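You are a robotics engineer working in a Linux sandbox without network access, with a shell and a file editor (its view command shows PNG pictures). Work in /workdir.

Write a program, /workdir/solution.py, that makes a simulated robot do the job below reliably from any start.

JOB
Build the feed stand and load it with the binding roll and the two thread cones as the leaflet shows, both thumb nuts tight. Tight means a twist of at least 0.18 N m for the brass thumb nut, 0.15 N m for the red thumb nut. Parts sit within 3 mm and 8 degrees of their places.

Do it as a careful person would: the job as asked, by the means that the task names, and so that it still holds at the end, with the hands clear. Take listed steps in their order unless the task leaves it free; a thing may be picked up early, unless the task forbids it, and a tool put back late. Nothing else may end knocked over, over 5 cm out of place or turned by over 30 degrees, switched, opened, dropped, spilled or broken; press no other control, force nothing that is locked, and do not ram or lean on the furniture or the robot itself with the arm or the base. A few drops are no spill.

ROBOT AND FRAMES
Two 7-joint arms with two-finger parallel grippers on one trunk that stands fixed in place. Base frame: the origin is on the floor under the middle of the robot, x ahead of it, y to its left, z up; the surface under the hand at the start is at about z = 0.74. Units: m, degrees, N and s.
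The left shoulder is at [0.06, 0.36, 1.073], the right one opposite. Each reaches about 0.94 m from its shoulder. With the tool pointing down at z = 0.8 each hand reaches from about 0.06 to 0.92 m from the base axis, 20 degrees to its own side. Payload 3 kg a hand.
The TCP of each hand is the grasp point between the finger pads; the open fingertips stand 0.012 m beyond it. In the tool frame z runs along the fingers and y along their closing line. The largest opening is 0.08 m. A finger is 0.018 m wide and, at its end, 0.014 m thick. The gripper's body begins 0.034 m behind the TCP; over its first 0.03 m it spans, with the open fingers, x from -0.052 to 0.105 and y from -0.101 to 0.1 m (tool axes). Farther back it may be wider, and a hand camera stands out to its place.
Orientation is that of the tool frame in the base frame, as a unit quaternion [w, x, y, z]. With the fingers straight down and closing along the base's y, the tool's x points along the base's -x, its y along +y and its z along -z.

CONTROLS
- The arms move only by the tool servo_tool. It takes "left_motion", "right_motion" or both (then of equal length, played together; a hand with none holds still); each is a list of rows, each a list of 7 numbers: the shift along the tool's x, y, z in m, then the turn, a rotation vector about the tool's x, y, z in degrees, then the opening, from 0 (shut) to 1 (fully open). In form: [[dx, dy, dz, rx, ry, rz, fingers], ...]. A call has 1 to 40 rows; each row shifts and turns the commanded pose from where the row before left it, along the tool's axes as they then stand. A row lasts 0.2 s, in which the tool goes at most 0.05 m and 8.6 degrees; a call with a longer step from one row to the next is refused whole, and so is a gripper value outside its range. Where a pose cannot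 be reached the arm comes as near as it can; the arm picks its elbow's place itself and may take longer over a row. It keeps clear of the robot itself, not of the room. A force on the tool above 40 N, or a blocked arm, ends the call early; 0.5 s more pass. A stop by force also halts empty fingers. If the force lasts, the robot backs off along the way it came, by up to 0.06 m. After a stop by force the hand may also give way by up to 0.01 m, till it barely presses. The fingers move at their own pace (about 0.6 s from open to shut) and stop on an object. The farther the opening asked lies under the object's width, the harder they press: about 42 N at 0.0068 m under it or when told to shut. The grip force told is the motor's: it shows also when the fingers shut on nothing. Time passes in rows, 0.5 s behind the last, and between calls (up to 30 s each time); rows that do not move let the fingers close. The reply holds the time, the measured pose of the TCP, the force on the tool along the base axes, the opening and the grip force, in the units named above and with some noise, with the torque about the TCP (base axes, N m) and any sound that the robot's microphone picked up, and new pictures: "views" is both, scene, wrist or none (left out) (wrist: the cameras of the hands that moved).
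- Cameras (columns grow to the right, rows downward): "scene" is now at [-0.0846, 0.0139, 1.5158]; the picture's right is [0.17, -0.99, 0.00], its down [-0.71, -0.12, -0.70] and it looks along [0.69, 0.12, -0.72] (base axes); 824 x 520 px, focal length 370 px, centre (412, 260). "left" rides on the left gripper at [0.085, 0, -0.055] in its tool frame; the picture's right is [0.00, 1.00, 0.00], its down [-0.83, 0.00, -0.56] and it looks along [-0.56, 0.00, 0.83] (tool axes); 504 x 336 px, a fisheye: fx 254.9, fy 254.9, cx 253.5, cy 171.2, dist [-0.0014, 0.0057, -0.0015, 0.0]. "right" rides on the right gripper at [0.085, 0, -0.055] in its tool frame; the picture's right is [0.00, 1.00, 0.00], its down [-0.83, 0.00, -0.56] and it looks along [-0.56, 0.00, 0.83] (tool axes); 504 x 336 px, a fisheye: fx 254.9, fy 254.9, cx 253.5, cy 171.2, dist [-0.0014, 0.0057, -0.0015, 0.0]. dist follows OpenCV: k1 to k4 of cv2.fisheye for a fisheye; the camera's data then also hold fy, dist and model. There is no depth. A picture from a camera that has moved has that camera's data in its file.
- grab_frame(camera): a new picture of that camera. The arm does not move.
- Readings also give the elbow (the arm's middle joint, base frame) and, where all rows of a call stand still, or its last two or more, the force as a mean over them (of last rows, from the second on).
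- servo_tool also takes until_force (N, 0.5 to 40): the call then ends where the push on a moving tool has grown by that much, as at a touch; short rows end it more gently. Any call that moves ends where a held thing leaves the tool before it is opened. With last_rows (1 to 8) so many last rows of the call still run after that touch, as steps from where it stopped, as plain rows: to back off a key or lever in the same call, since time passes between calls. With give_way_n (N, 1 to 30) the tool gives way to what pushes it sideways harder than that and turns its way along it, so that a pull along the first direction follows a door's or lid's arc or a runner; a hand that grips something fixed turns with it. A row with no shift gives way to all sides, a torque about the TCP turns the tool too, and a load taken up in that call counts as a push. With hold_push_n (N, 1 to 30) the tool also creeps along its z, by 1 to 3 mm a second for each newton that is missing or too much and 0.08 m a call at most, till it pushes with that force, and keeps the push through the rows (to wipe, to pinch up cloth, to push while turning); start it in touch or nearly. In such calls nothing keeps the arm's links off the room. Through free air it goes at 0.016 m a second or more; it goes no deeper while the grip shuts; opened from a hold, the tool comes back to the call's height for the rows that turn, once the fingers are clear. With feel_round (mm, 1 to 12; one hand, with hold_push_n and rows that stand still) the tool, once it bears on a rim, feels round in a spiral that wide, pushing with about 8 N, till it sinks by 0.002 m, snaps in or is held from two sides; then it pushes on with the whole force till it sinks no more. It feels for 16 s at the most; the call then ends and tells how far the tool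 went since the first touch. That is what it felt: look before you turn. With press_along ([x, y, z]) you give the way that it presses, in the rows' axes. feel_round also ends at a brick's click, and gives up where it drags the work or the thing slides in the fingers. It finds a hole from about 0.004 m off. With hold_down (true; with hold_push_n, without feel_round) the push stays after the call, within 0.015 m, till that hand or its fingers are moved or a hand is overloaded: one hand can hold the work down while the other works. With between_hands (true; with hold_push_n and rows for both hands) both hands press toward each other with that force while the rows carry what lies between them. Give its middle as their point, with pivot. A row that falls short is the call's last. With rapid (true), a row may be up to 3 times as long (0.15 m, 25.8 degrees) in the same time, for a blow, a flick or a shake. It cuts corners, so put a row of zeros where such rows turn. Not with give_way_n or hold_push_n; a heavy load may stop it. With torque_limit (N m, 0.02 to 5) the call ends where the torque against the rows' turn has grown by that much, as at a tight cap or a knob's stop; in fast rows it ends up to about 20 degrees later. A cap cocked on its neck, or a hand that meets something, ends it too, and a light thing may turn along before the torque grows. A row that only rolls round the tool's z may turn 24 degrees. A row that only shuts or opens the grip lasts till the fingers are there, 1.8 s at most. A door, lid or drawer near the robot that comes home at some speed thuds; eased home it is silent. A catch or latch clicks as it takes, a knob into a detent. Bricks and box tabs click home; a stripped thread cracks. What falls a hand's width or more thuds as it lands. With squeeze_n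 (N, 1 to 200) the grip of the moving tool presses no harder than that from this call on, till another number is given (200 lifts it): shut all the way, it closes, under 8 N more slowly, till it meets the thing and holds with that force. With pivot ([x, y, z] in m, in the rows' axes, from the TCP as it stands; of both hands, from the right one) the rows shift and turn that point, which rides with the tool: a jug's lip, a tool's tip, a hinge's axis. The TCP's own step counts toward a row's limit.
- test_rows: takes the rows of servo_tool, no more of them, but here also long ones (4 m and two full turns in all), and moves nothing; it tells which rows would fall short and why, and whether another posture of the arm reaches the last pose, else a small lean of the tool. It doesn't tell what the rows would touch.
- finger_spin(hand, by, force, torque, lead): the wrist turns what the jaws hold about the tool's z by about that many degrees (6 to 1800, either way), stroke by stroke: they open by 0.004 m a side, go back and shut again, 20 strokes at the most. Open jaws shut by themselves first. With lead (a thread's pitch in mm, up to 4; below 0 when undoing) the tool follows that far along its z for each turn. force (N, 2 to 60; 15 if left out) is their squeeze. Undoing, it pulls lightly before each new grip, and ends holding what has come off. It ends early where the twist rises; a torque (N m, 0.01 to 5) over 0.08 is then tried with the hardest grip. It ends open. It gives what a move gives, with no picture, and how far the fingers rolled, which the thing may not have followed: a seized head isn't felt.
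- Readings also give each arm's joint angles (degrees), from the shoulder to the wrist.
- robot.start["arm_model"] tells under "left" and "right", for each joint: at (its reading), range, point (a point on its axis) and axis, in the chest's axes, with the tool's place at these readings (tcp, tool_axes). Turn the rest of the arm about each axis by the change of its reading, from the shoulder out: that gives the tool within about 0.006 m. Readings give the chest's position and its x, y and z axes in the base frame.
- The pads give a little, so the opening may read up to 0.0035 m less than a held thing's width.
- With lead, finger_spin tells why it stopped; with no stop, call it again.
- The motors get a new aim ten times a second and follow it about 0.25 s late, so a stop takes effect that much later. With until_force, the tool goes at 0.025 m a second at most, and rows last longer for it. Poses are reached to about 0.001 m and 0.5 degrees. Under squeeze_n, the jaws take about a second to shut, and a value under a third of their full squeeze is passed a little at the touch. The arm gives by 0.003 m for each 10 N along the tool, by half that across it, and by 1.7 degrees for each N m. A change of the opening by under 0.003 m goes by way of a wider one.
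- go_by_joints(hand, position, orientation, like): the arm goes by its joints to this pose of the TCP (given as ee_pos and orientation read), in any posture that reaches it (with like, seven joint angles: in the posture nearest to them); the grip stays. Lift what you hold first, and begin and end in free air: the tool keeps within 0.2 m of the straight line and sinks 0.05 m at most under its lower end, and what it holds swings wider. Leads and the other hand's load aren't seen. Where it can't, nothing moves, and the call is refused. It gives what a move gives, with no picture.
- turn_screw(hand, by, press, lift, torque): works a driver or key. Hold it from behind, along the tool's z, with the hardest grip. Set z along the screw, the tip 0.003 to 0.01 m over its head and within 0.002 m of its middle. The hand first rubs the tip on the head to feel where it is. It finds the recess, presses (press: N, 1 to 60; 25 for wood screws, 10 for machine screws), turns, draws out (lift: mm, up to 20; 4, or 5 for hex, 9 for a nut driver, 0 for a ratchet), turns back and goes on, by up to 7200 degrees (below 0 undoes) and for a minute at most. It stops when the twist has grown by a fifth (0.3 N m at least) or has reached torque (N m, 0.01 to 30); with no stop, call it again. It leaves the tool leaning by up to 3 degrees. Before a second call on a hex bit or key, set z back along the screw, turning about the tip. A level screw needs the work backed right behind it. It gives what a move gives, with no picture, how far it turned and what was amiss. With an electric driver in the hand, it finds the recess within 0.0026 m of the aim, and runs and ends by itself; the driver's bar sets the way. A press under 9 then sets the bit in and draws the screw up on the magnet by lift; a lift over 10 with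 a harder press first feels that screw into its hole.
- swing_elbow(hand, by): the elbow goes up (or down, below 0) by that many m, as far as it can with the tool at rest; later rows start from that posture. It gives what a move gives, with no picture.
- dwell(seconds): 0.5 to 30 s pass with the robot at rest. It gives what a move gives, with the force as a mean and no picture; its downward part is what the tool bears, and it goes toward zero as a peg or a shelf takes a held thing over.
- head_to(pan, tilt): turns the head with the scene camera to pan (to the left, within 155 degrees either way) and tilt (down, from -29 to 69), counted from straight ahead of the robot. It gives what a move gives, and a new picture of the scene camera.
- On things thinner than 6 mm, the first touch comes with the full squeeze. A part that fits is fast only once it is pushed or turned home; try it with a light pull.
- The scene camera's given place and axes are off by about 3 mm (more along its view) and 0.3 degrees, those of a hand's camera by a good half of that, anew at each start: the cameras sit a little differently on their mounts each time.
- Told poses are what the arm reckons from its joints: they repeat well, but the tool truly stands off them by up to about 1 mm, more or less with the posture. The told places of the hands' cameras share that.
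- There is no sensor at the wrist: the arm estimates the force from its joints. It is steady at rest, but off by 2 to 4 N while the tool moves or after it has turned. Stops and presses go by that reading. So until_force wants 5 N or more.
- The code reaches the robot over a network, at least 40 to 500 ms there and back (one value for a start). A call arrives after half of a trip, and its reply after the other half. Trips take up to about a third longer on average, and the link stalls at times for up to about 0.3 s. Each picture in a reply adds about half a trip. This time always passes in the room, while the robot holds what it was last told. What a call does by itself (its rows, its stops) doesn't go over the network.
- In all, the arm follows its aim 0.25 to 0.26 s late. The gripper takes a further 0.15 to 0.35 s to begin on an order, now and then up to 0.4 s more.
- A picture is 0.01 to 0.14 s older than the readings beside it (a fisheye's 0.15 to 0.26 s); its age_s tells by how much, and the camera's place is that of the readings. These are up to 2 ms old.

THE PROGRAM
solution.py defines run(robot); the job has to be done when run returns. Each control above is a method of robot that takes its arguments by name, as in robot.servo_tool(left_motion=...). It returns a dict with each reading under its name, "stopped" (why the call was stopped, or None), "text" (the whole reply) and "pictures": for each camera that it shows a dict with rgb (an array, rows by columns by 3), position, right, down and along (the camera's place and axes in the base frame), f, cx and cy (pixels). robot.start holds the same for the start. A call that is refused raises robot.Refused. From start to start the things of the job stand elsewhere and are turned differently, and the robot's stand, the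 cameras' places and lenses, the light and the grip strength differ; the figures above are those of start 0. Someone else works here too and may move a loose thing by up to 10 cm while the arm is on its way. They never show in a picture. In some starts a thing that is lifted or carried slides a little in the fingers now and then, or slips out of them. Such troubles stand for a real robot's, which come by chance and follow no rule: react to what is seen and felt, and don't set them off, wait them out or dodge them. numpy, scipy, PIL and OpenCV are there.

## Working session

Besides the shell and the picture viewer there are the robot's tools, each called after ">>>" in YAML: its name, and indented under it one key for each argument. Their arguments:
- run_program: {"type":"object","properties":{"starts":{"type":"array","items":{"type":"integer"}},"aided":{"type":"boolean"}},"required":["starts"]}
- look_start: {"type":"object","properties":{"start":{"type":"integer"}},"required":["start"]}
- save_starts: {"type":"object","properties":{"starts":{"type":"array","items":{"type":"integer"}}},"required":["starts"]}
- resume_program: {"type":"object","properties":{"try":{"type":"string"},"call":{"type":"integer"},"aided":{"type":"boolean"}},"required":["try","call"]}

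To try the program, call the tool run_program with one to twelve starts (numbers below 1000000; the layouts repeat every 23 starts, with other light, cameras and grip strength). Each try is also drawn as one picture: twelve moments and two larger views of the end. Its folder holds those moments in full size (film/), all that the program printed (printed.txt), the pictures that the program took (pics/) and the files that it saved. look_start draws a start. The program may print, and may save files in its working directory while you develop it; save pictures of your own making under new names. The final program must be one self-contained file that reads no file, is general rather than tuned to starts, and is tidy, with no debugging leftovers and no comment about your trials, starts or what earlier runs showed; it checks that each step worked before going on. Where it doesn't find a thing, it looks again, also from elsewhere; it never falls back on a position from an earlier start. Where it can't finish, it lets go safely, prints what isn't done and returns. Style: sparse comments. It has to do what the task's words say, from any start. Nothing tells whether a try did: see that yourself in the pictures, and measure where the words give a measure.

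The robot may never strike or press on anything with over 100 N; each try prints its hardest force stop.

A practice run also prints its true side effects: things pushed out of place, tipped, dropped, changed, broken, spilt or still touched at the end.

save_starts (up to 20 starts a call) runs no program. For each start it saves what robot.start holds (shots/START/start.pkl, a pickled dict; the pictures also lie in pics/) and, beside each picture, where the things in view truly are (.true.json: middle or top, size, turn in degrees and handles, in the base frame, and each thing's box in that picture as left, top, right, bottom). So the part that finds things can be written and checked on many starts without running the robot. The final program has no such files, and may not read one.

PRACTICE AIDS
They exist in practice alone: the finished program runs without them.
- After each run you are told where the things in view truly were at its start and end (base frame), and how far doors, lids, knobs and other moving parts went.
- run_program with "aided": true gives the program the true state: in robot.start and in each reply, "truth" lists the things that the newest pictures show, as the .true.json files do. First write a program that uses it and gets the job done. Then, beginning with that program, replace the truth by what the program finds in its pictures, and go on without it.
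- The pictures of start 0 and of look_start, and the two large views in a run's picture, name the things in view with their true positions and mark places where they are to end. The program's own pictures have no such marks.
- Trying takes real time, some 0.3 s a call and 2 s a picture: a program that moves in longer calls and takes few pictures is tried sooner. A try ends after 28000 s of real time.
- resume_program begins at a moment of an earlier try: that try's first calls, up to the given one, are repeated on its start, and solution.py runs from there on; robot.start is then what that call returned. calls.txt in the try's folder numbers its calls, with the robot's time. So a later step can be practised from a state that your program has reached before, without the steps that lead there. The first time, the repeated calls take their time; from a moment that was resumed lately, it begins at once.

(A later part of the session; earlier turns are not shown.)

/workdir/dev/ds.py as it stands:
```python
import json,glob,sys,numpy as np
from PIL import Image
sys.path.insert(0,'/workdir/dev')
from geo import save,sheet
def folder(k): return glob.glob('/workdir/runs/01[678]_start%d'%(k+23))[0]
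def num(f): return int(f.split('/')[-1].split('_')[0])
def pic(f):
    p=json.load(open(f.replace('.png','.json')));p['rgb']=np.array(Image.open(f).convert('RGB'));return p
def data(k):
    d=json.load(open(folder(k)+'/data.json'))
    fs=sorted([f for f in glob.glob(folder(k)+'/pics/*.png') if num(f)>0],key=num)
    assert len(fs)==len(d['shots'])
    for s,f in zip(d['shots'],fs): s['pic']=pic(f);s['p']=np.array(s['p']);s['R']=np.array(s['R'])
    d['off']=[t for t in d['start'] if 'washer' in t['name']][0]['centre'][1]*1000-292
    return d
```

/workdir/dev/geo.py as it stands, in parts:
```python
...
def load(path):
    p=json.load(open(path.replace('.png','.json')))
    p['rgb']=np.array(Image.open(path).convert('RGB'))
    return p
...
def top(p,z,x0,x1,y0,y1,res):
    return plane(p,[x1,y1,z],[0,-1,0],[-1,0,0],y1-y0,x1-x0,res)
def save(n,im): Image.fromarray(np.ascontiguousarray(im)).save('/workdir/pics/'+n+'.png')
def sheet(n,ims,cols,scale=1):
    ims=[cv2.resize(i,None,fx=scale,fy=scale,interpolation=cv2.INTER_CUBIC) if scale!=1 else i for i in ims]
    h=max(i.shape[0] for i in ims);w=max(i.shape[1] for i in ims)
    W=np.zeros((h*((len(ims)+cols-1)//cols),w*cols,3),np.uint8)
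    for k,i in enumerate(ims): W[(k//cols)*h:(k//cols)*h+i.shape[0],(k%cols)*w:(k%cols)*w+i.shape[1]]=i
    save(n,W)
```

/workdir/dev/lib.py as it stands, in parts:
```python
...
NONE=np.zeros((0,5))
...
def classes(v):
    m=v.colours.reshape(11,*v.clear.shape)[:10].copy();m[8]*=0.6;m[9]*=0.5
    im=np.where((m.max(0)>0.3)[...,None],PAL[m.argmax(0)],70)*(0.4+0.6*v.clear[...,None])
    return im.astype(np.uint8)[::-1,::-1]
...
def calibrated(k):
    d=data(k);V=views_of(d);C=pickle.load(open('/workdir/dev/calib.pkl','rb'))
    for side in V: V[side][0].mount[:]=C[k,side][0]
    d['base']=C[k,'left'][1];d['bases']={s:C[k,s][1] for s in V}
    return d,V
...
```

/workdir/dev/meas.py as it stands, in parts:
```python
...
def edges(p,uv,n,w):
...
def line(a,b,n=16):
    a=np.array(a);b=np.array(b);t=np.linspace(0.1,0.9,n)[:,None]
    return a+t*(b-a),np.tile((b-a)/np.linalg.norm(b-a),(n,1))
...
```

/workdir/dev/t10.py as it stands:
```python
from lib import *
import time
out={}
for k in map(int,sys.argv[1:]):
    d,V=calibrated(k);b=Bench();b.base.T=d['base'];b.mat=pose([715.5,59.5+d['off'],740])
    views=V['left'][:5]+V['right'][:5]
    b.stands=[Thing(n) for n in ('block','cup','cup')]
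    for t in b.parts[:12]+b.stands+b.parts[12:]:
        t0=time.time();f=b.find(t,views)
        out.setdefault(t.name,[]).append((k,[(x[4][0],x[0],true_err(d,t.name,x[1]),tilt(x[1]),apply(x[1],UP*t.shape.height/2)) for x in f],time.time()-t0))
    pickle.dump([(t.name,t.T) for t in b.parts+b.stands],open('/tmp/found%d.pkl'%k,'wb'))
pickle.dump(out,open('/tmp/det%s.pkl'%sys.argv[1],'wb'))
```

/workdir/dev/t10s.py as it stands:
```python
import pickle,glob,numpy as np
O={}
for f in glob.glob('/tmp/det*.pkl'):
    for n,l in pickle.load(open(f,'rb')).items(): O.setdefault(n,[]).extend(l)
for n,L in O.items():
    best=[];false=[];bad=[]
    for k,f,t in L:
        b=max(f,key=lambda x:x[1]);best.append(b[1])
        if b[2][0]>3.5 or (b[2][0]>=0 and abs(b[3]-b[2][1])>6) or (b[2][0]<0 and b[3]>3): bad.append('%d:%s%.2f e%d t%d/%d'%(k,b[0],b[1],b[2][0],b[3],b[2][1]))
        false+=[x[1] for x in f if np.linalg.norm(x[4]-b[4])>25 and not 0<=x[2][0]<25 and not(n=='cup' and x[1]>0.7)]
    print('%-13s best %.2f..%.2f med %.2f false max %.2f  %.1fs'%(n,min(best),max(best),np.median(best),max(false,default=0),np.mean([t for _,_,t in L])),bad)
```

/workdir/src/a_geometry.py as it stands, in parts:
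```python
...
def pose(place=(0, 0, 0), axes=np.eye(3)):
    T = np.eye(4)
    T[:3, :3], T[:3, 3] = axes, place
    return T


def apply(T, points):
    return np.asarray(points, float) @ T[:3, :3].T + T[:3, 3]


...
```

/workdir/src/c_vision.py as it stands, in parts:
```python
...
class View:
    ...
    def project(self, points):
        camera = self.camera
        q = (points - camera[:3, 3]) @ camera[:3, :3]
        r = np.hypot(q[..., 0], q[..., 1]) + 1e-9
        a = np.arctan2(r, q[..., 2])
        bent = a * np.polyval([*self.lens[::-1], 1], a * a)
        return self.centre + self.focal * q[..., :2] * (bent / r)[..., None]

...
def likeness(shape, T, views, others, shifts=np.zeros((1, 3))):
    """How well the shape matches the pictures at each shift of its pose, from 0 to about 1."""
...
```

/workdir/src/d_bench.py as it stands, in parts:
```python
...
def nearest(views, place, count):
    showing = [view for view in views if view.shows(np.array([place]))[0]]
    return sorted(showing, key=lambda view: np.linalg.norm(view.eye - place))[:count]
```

```bash
cd /workdir/dev; cat > t12.py <<'E'
from lib import *
ims=[]
for k in (0,3,12,16):
    d,V=calibrated(k);o=d['off']
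    for n,p,side in (('spring',(653,322,761),'left'),('pin',(593,-155,752),'right'),('mast',(845,-338,752),'right')):
        T=pose(np.array(p)+[0,o,0]);sh=SHAPES[n];vs=nearest(V[side][:5],T[:3,3],6)
        print(k,n,[likeness(sh,T,[v],NONE)[0].round(2) for v in vs],likeness(sh,T,vs,NONE).round(2))
        for v in vs[:2]:
            uv=v.project(apply(T,sh.edges[:,:3]));c=(uv.min(0)+uv.max(0))/2;h=(uv.max(0)-uv.min(0)).max()/2+10;q=125/2/h
            M=np.array([[-q,0,62+q*c[0]],[0,-q,62+q*c[1]]])
            ims.append(cv2.warpAffine((255*(v.rgb/255.)**0.7).astype(np.uint8),M,(125,125),flags=cv2.INTER_CUBIC))
            ims.append(cv2.warpAffine(np.ascontiguousarray(classes(v)[::-1,::-1]),M,(125,125),flags=cv2.INTER_NEAREST))
sheet('a',ims,12)
E
python t12.py
```

```text
0 spring [np.float64(0.65), np.float64(0.62), np.float64(0.4), np.float64(0.56), np.float64(0.44)] [0.6]
0 pin [np.float64(0.31), np.float64(0.31), np.float64(0.53), np.float64(0.54), np.float64(0.35)] [0.45]
0 mast [np.float64(0.27), np.float64(0.51), np.float64(0.31), np.float64(0.0), np.float64(0.47)] [0.42]
3 spring [np.float64(0.49), np.float64(0.59), np.float64(0.23), np.float64(0.57), np.float64(0.39)] [0.51]
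3 pin [np.float64(0.19), np.float64(0.3), np.float64(0.48), np.float64(0.45), np.float64(0.39)] [0.4]
3 mast [np.float64(0.25), np.float64(0.47), np.float64(0.3), np.float64(0.0), np.float64(0.34)] [0.38]
12 spring [np.float64(0.54), np.float64(0.43), np.float64(0.22), np.float64(0.51), np.float64(0.27)] [0.44]
12 pin [np.float64(0.41), np.float64(0.32), np.float64(0.47), np.float64(0.43), np.float64(0.29)] [0.43]
12 mast [np.float64(0.37), np.float64(0.41), np.float64(0.27), np.float64(0.0), np.float64(0.26)] [0.39]
16 spring [np.float64(0.46), np.float64(0.52), np.float64(0.38), np.float64(0.51), np.float64(0.38)] [0.51]
16 pin [np.float64(0.31), np.float64(0.38), np.float64(0.39), np.float64(0.46), np.float64(0.32)] [0.41]
16 mast [np.float64(0.35), np.float64(0.5), np.float64(0.28), np.float64(0.0), np.float64(0.44)] [0.44]
```

View /workdir/pics/a.png

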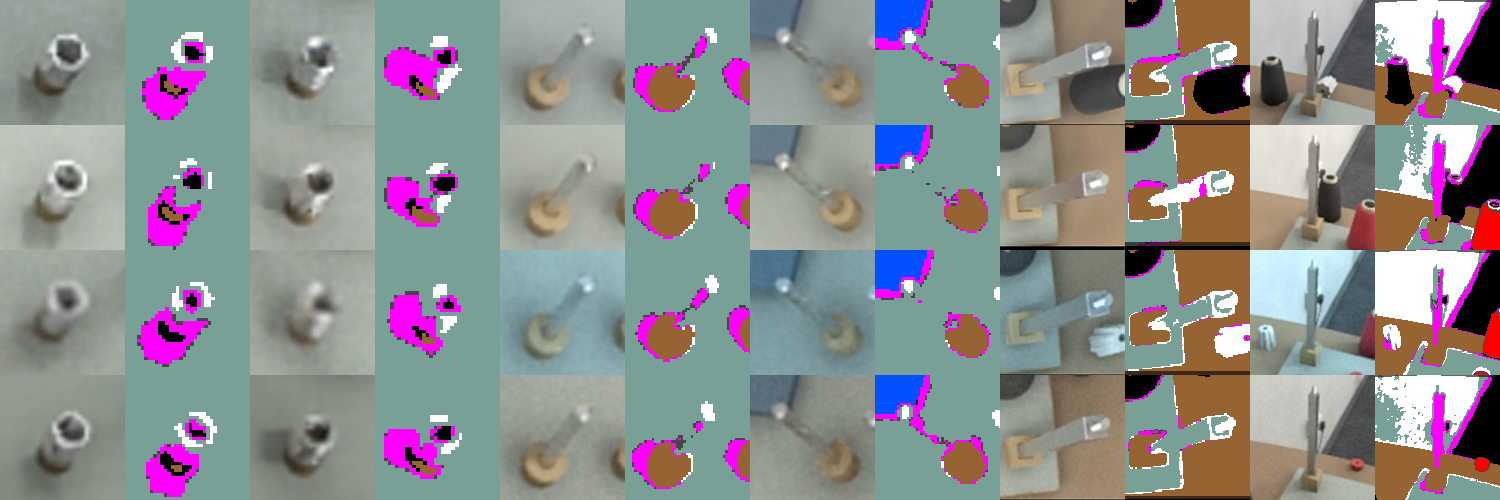

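```bash
cd /workdir/dev; cat > t13.py <<'E'
import geo,pickle,numpy as np,cv2
from ds import *
st=pickle.load(open('/workdir/shots/0/start.pkl','rb'))
for j in st['arm_model']['left']['joints'] if 'joints' in st['arm_model']['left'] else st['arm_model']['left'].items(): print(j)
print(st.keys())
p=geo.load('/workdir/runs/016_start23/pics/000_scene.png')
ims=[]
def g(im):
    im=(255*(im/255.)**0.6).astype(np.uint8).copy()
    for y in np.arange(0.3,1.0,0.1): cv2.line(im,(int((1.0-y)/0.002),0),(int((1.0-y)/0.002),700),(255,0,255),1);cv2.putText(im,'%.1f'%y,(int((1.0-y)/0.002),12),0,0.4,(255,255,0))
    for x in np.arange(0,1.3,0.2): cv2.putText(im,'%.1f'%x,(0,int((1.3-x)/0.002)),0,0.4,(255,255,0))
    return im
ims.append(g(geo.top(p,0,-0.1,1.3,0.25,1.0,0.002)))
d=data(0)
for k in (1,2,3): ims.append(g(geo.top(d['shots'][k]['pic'],0,-0.1,1.3,0.25,1.0,0.002)))
sheet('a',ims,4)
E
python t13.py
```

```text
('at', [6.66, -6.81, 6.59, 125.38, 0.89, 61.4, 12.8])
('range', [[-164.0, 164.0], [-99.0, 99.0], [-164.0, 164.0], [6.0, 174.0], [-164.0, 164.0], [-33.0, 179.0], [-209.0, 119.0]])
('point', [[0.06, 0.36, 0.0], [0.06, 0.36, 0.0], [0.0228, 0.3643, 0.3138], [0.1025, 0.3455, 0.3235], [0.4695, 0.2609, 0.212], [0.4695, 0.2609, 0.212], [0.5553, 0.2414, 0.105]])
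('axis', [[0.0, 0.0, -1.0], [0.116, 0.9932, 0.0], [0.1178, -0.0138, -0.9929], [0.2285, 0.9735, 0.0136], [-0.8561, 0.1943, 0.4788], [0.2213, 0.9752, 0.0], [0.0001, 0.0, 1.0]])
('slides', [False, False, False, False, False, False, False])
('tcp', [0.5553, 0.2414, 0.005])
('tool_axes', [[-1.0, -0.0002, 0.0001], [-0.0002, 1.0, 0.0], [-0.0001, 0.0, -1.0]])
dict_keys(['stopped', 'text', 'time_s', 'left_ee_pos', 'left_orientation', 'left_ft_force', 'left_moment', 'left_opening', 'left_grasp_force', 'left_joint angles', 'left_elbow', 'right_ee_pos', 'right_orientation', 'right_ft_force', 'right_moment', 'right_opening', 'right_grasp_force', 'right_joint angles', 'right_elbow', 'chest position', 'chest axes', 'head pan, tilt', 'pictures', 'arm_model'])
```

View /workdir/pics/a.png

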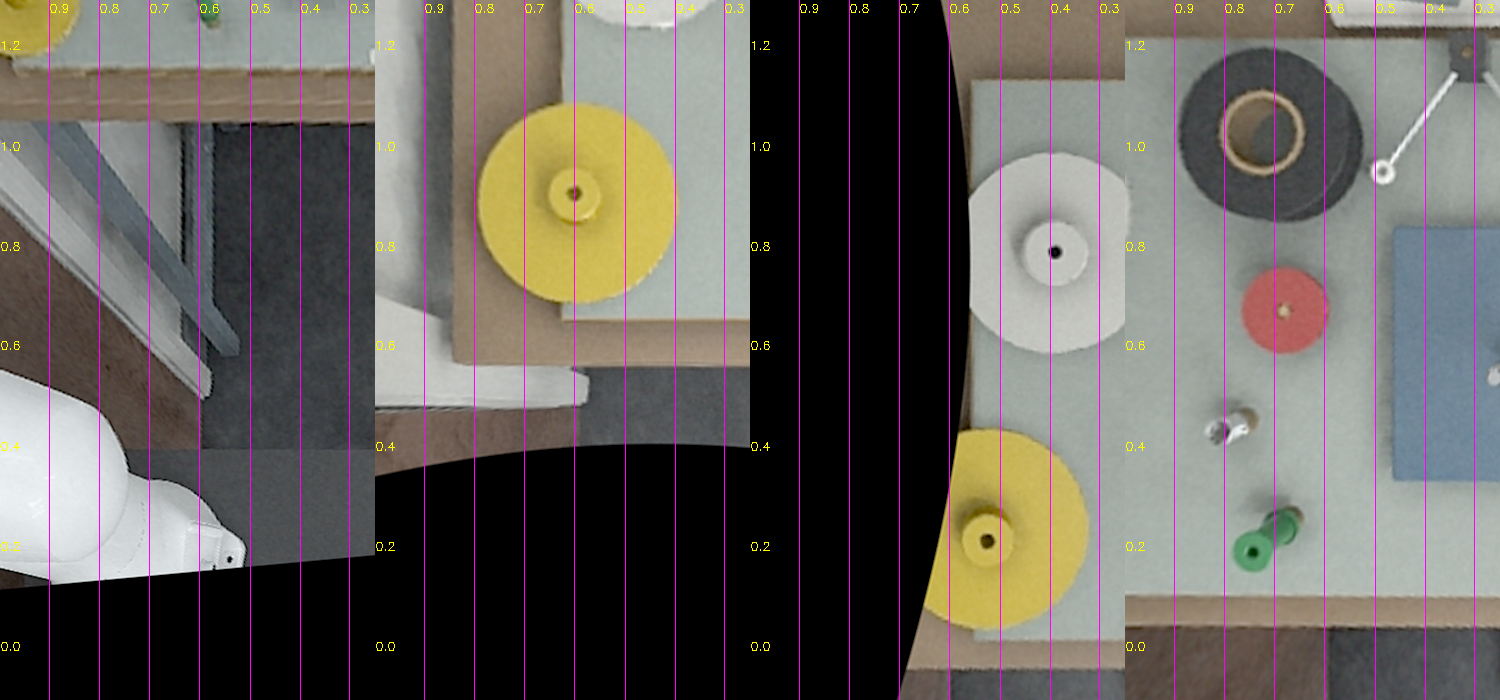

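```bash
cd /workdir/dev; ls ../runs/009_start6 ../runs/009_start6/film; cat > t13.py <<'E'
import geo,pickle,numpy as np,cv2
from ds import *
ims=[]
for k in (1,2,3,9,10,14,16,20):
    d=data(k);o=d['off']/1000
    im=(255*(geo.top(d['shots'][1]['pic'],0,0.3,0.7,0.5+o,0.75+o,0.0014)/255.)**0.6).astype(np.uint8).copy()
    for y in (0.55,0.6,0.65): cv2.line(im,(int((0.75-y)/0.0014),0),(int((0.75-y)/0.0014),700),(255,0,255),1)
    ims.append(im)
top=np.hstack(ims)
fs=sorted(glob.glob('/workdir/runs/009_start6/film/*'))
f=[np.array(Image.open(fs[i]).convert('RGB')) for i in (2,3,5,6)]
w=top.shape[1]//2;f=[cv2.resize(i,(w,i.shape[0]*w//i.shape[1])) for i in f]
save('a',np.vstack([top[:,:2*w],np.hstack(f[:2]),np.hstack(f[2:])]))
E
python t13.py
```

```text
../runs/009_start6:
calls.txt
film
film.png
pics
printed.txt
solution.py

../runs/009_start6/film:
00_0s.png
01_17s.png
02_30s.png
03_47s.png
04_58s.png
05_76s.png
06_91s.png
07_109s.png
08_121s.png
09_146s.png
10_198s.png
11_311s.png
```

View /workdir/pics/a.png

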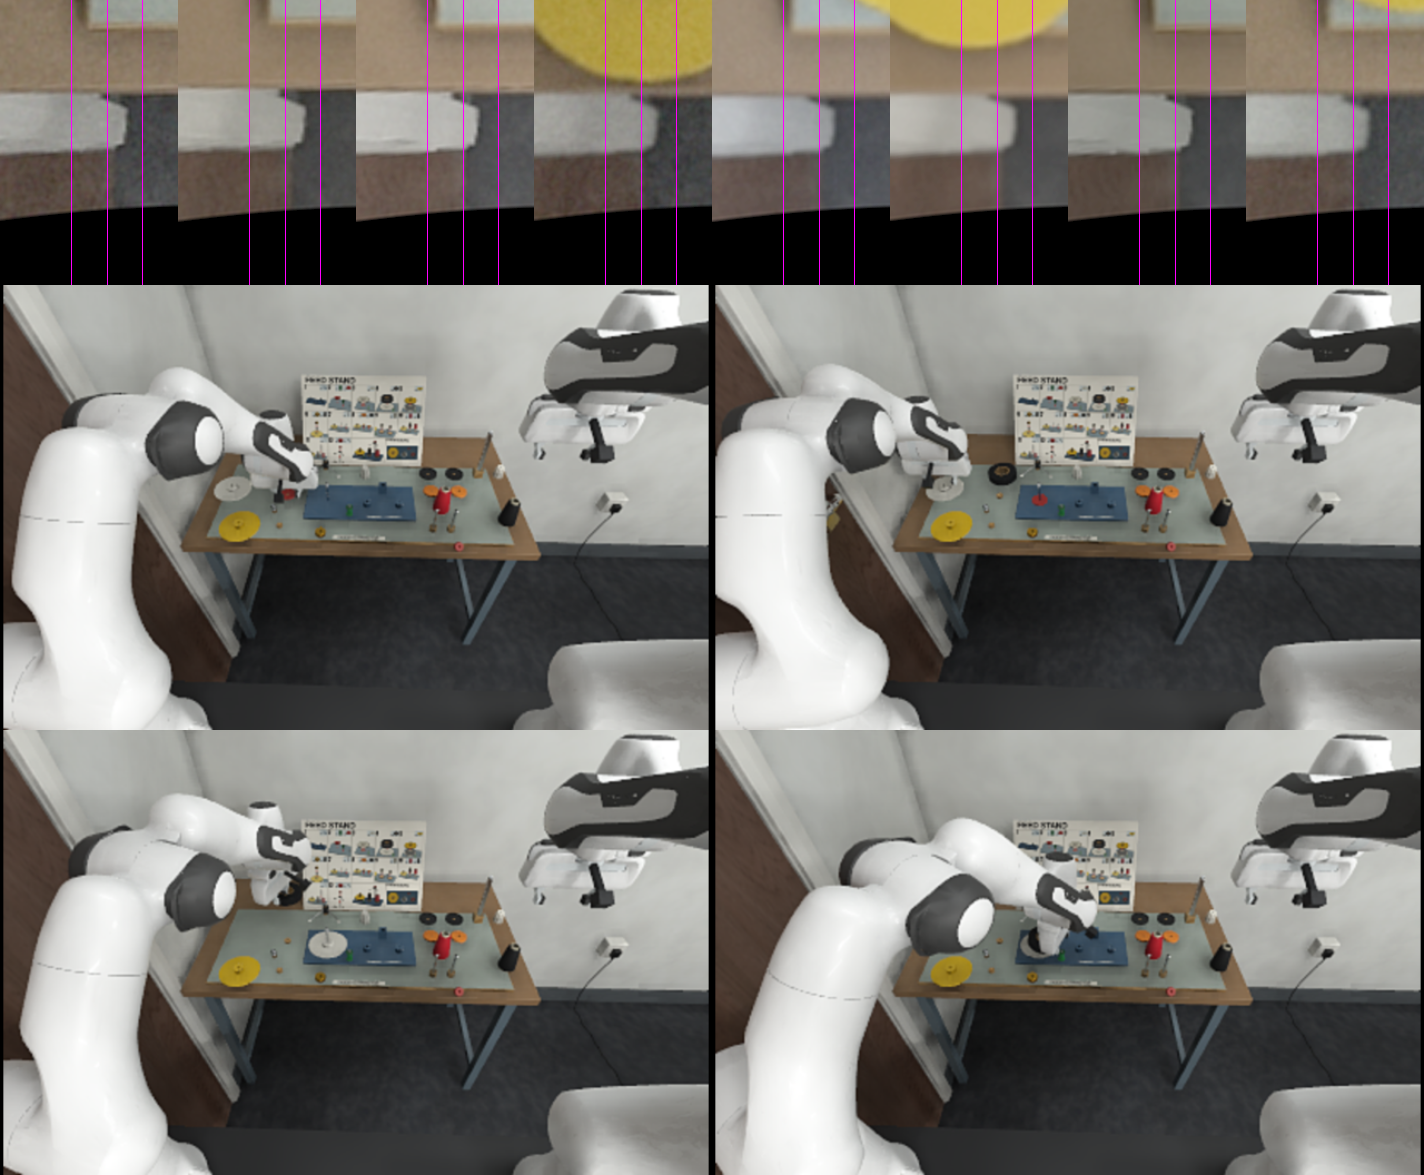

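```bash
cd /workdir
sed -n '/^def run/,$p' runs/015_start6/solution.py; sed -n '/^def run/,$p' runs/013_start6/solution.py | head -30; tail -5 runs/009_start6/printed.txt | cut -c1-600
```

```text
def run(robot):
    L=Arm(robot,'left')
    c=np.array([0.695,0.1098,0.8514]);tot=0
    L.go(g=0.6,hold=3)
    for k in range(10):
        L.go(c,Rz(-20)@DOWN);L.go(c,Rz(60)@DOWN,hold=2)
        L.go(g=0,squeeze_n=4,hold=6)
        L.r=robot.servo_tool(left_motion=[[0,0,0,0,0,24,0]]*10+[[0]*7]*2,views='none');L.sync();tot+=240
        L.go(g=0.6,hold=3);L.go(c,Rz(-100)@DOWN)
        c[2]=max(0.8440,c[2]-0.00125*2/3)
        if k>=7: look(L,c)
    for sq in (4,4,7,10,14,18,24,30,200,200,200):
        L.go(g=0,squeeze_n=sq,hold=6)
        L.r=robot.servo_tool(left_motion=[[0,0,0,0,0,5,0]]*14,views='none');L.sync();short(L,'sq %d'%sq)
        look(L,c)
    for sq in (10,20,200):
        L.go(c+[0,0,0.004],Rz(60)@DOWN,hold=2);L.go(g=0,squeeze_n=sq,hold=6);f=[L.r['left_ft_force'][2]]
        for i in range(5):
            L.r=robot.servo_tool(left_motion=[[0,0,0.002,0,0,0,0]],views='none');f.append((round(L.r['left_ee_pos'][2]*1000,1),L.r['left_ft_force'][2]))
        print(sq,L.r['left_grasp_force'],f);L.sync();look(L,c)
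def run(robot):
    L=Arm(robot,'left')
    c=np.array([0.695,0.1098,0.8514]);tot=0
    L.go(g=0.6,hold=3)
    for k in range(22):
        L.go(c,Rz(-20)@DOWN);L.go(c,Rz(60)@DOWN,hold=2);L.shot()
        L.go(g=0,squeeze_n=200,hold=4)
        n=10 if k<8 else 6
        L.r=robot.servo_tool(left_motion=[[0,0,0,0,0,24,0]]*n+[[0]*7]*2,views='none');L.sync();tot+=24*n
        short(L,'%d'%tot);a=mom(robot,0);L.shot()
        L.go(g=0.6,hold=3);b=mom(robot,0.6)
        print('   ',tot,'held',a,'free',b)
        if k<8: L.go(c,Rz(-100)@DOWN)
        c[2]-=0.00125*24*n/360
spin 252.0 [694.4 109.5 847.8] F [0.5, 1.0, 1.7] w 0.0478 0.0 ['fingers rolled: 720.0', 'strokes: 5']
    [([0.695, 0.109, 0.821], 0, [0.813, 0.829])]
spin 306.8 [693.7 109.6 846.1] F [-0.1, 1.0, 2.5] w 0.0478 0.1 ['fingers rolled: 720.0', 'strokes: 5']
    [([0.695, 0.109, 0.821], 0, [0.813, 0.829])]
stopped stopped in row 13 (left hand): the arm was blocked (forearm on something outside); the commanded pose is now the measured one
```

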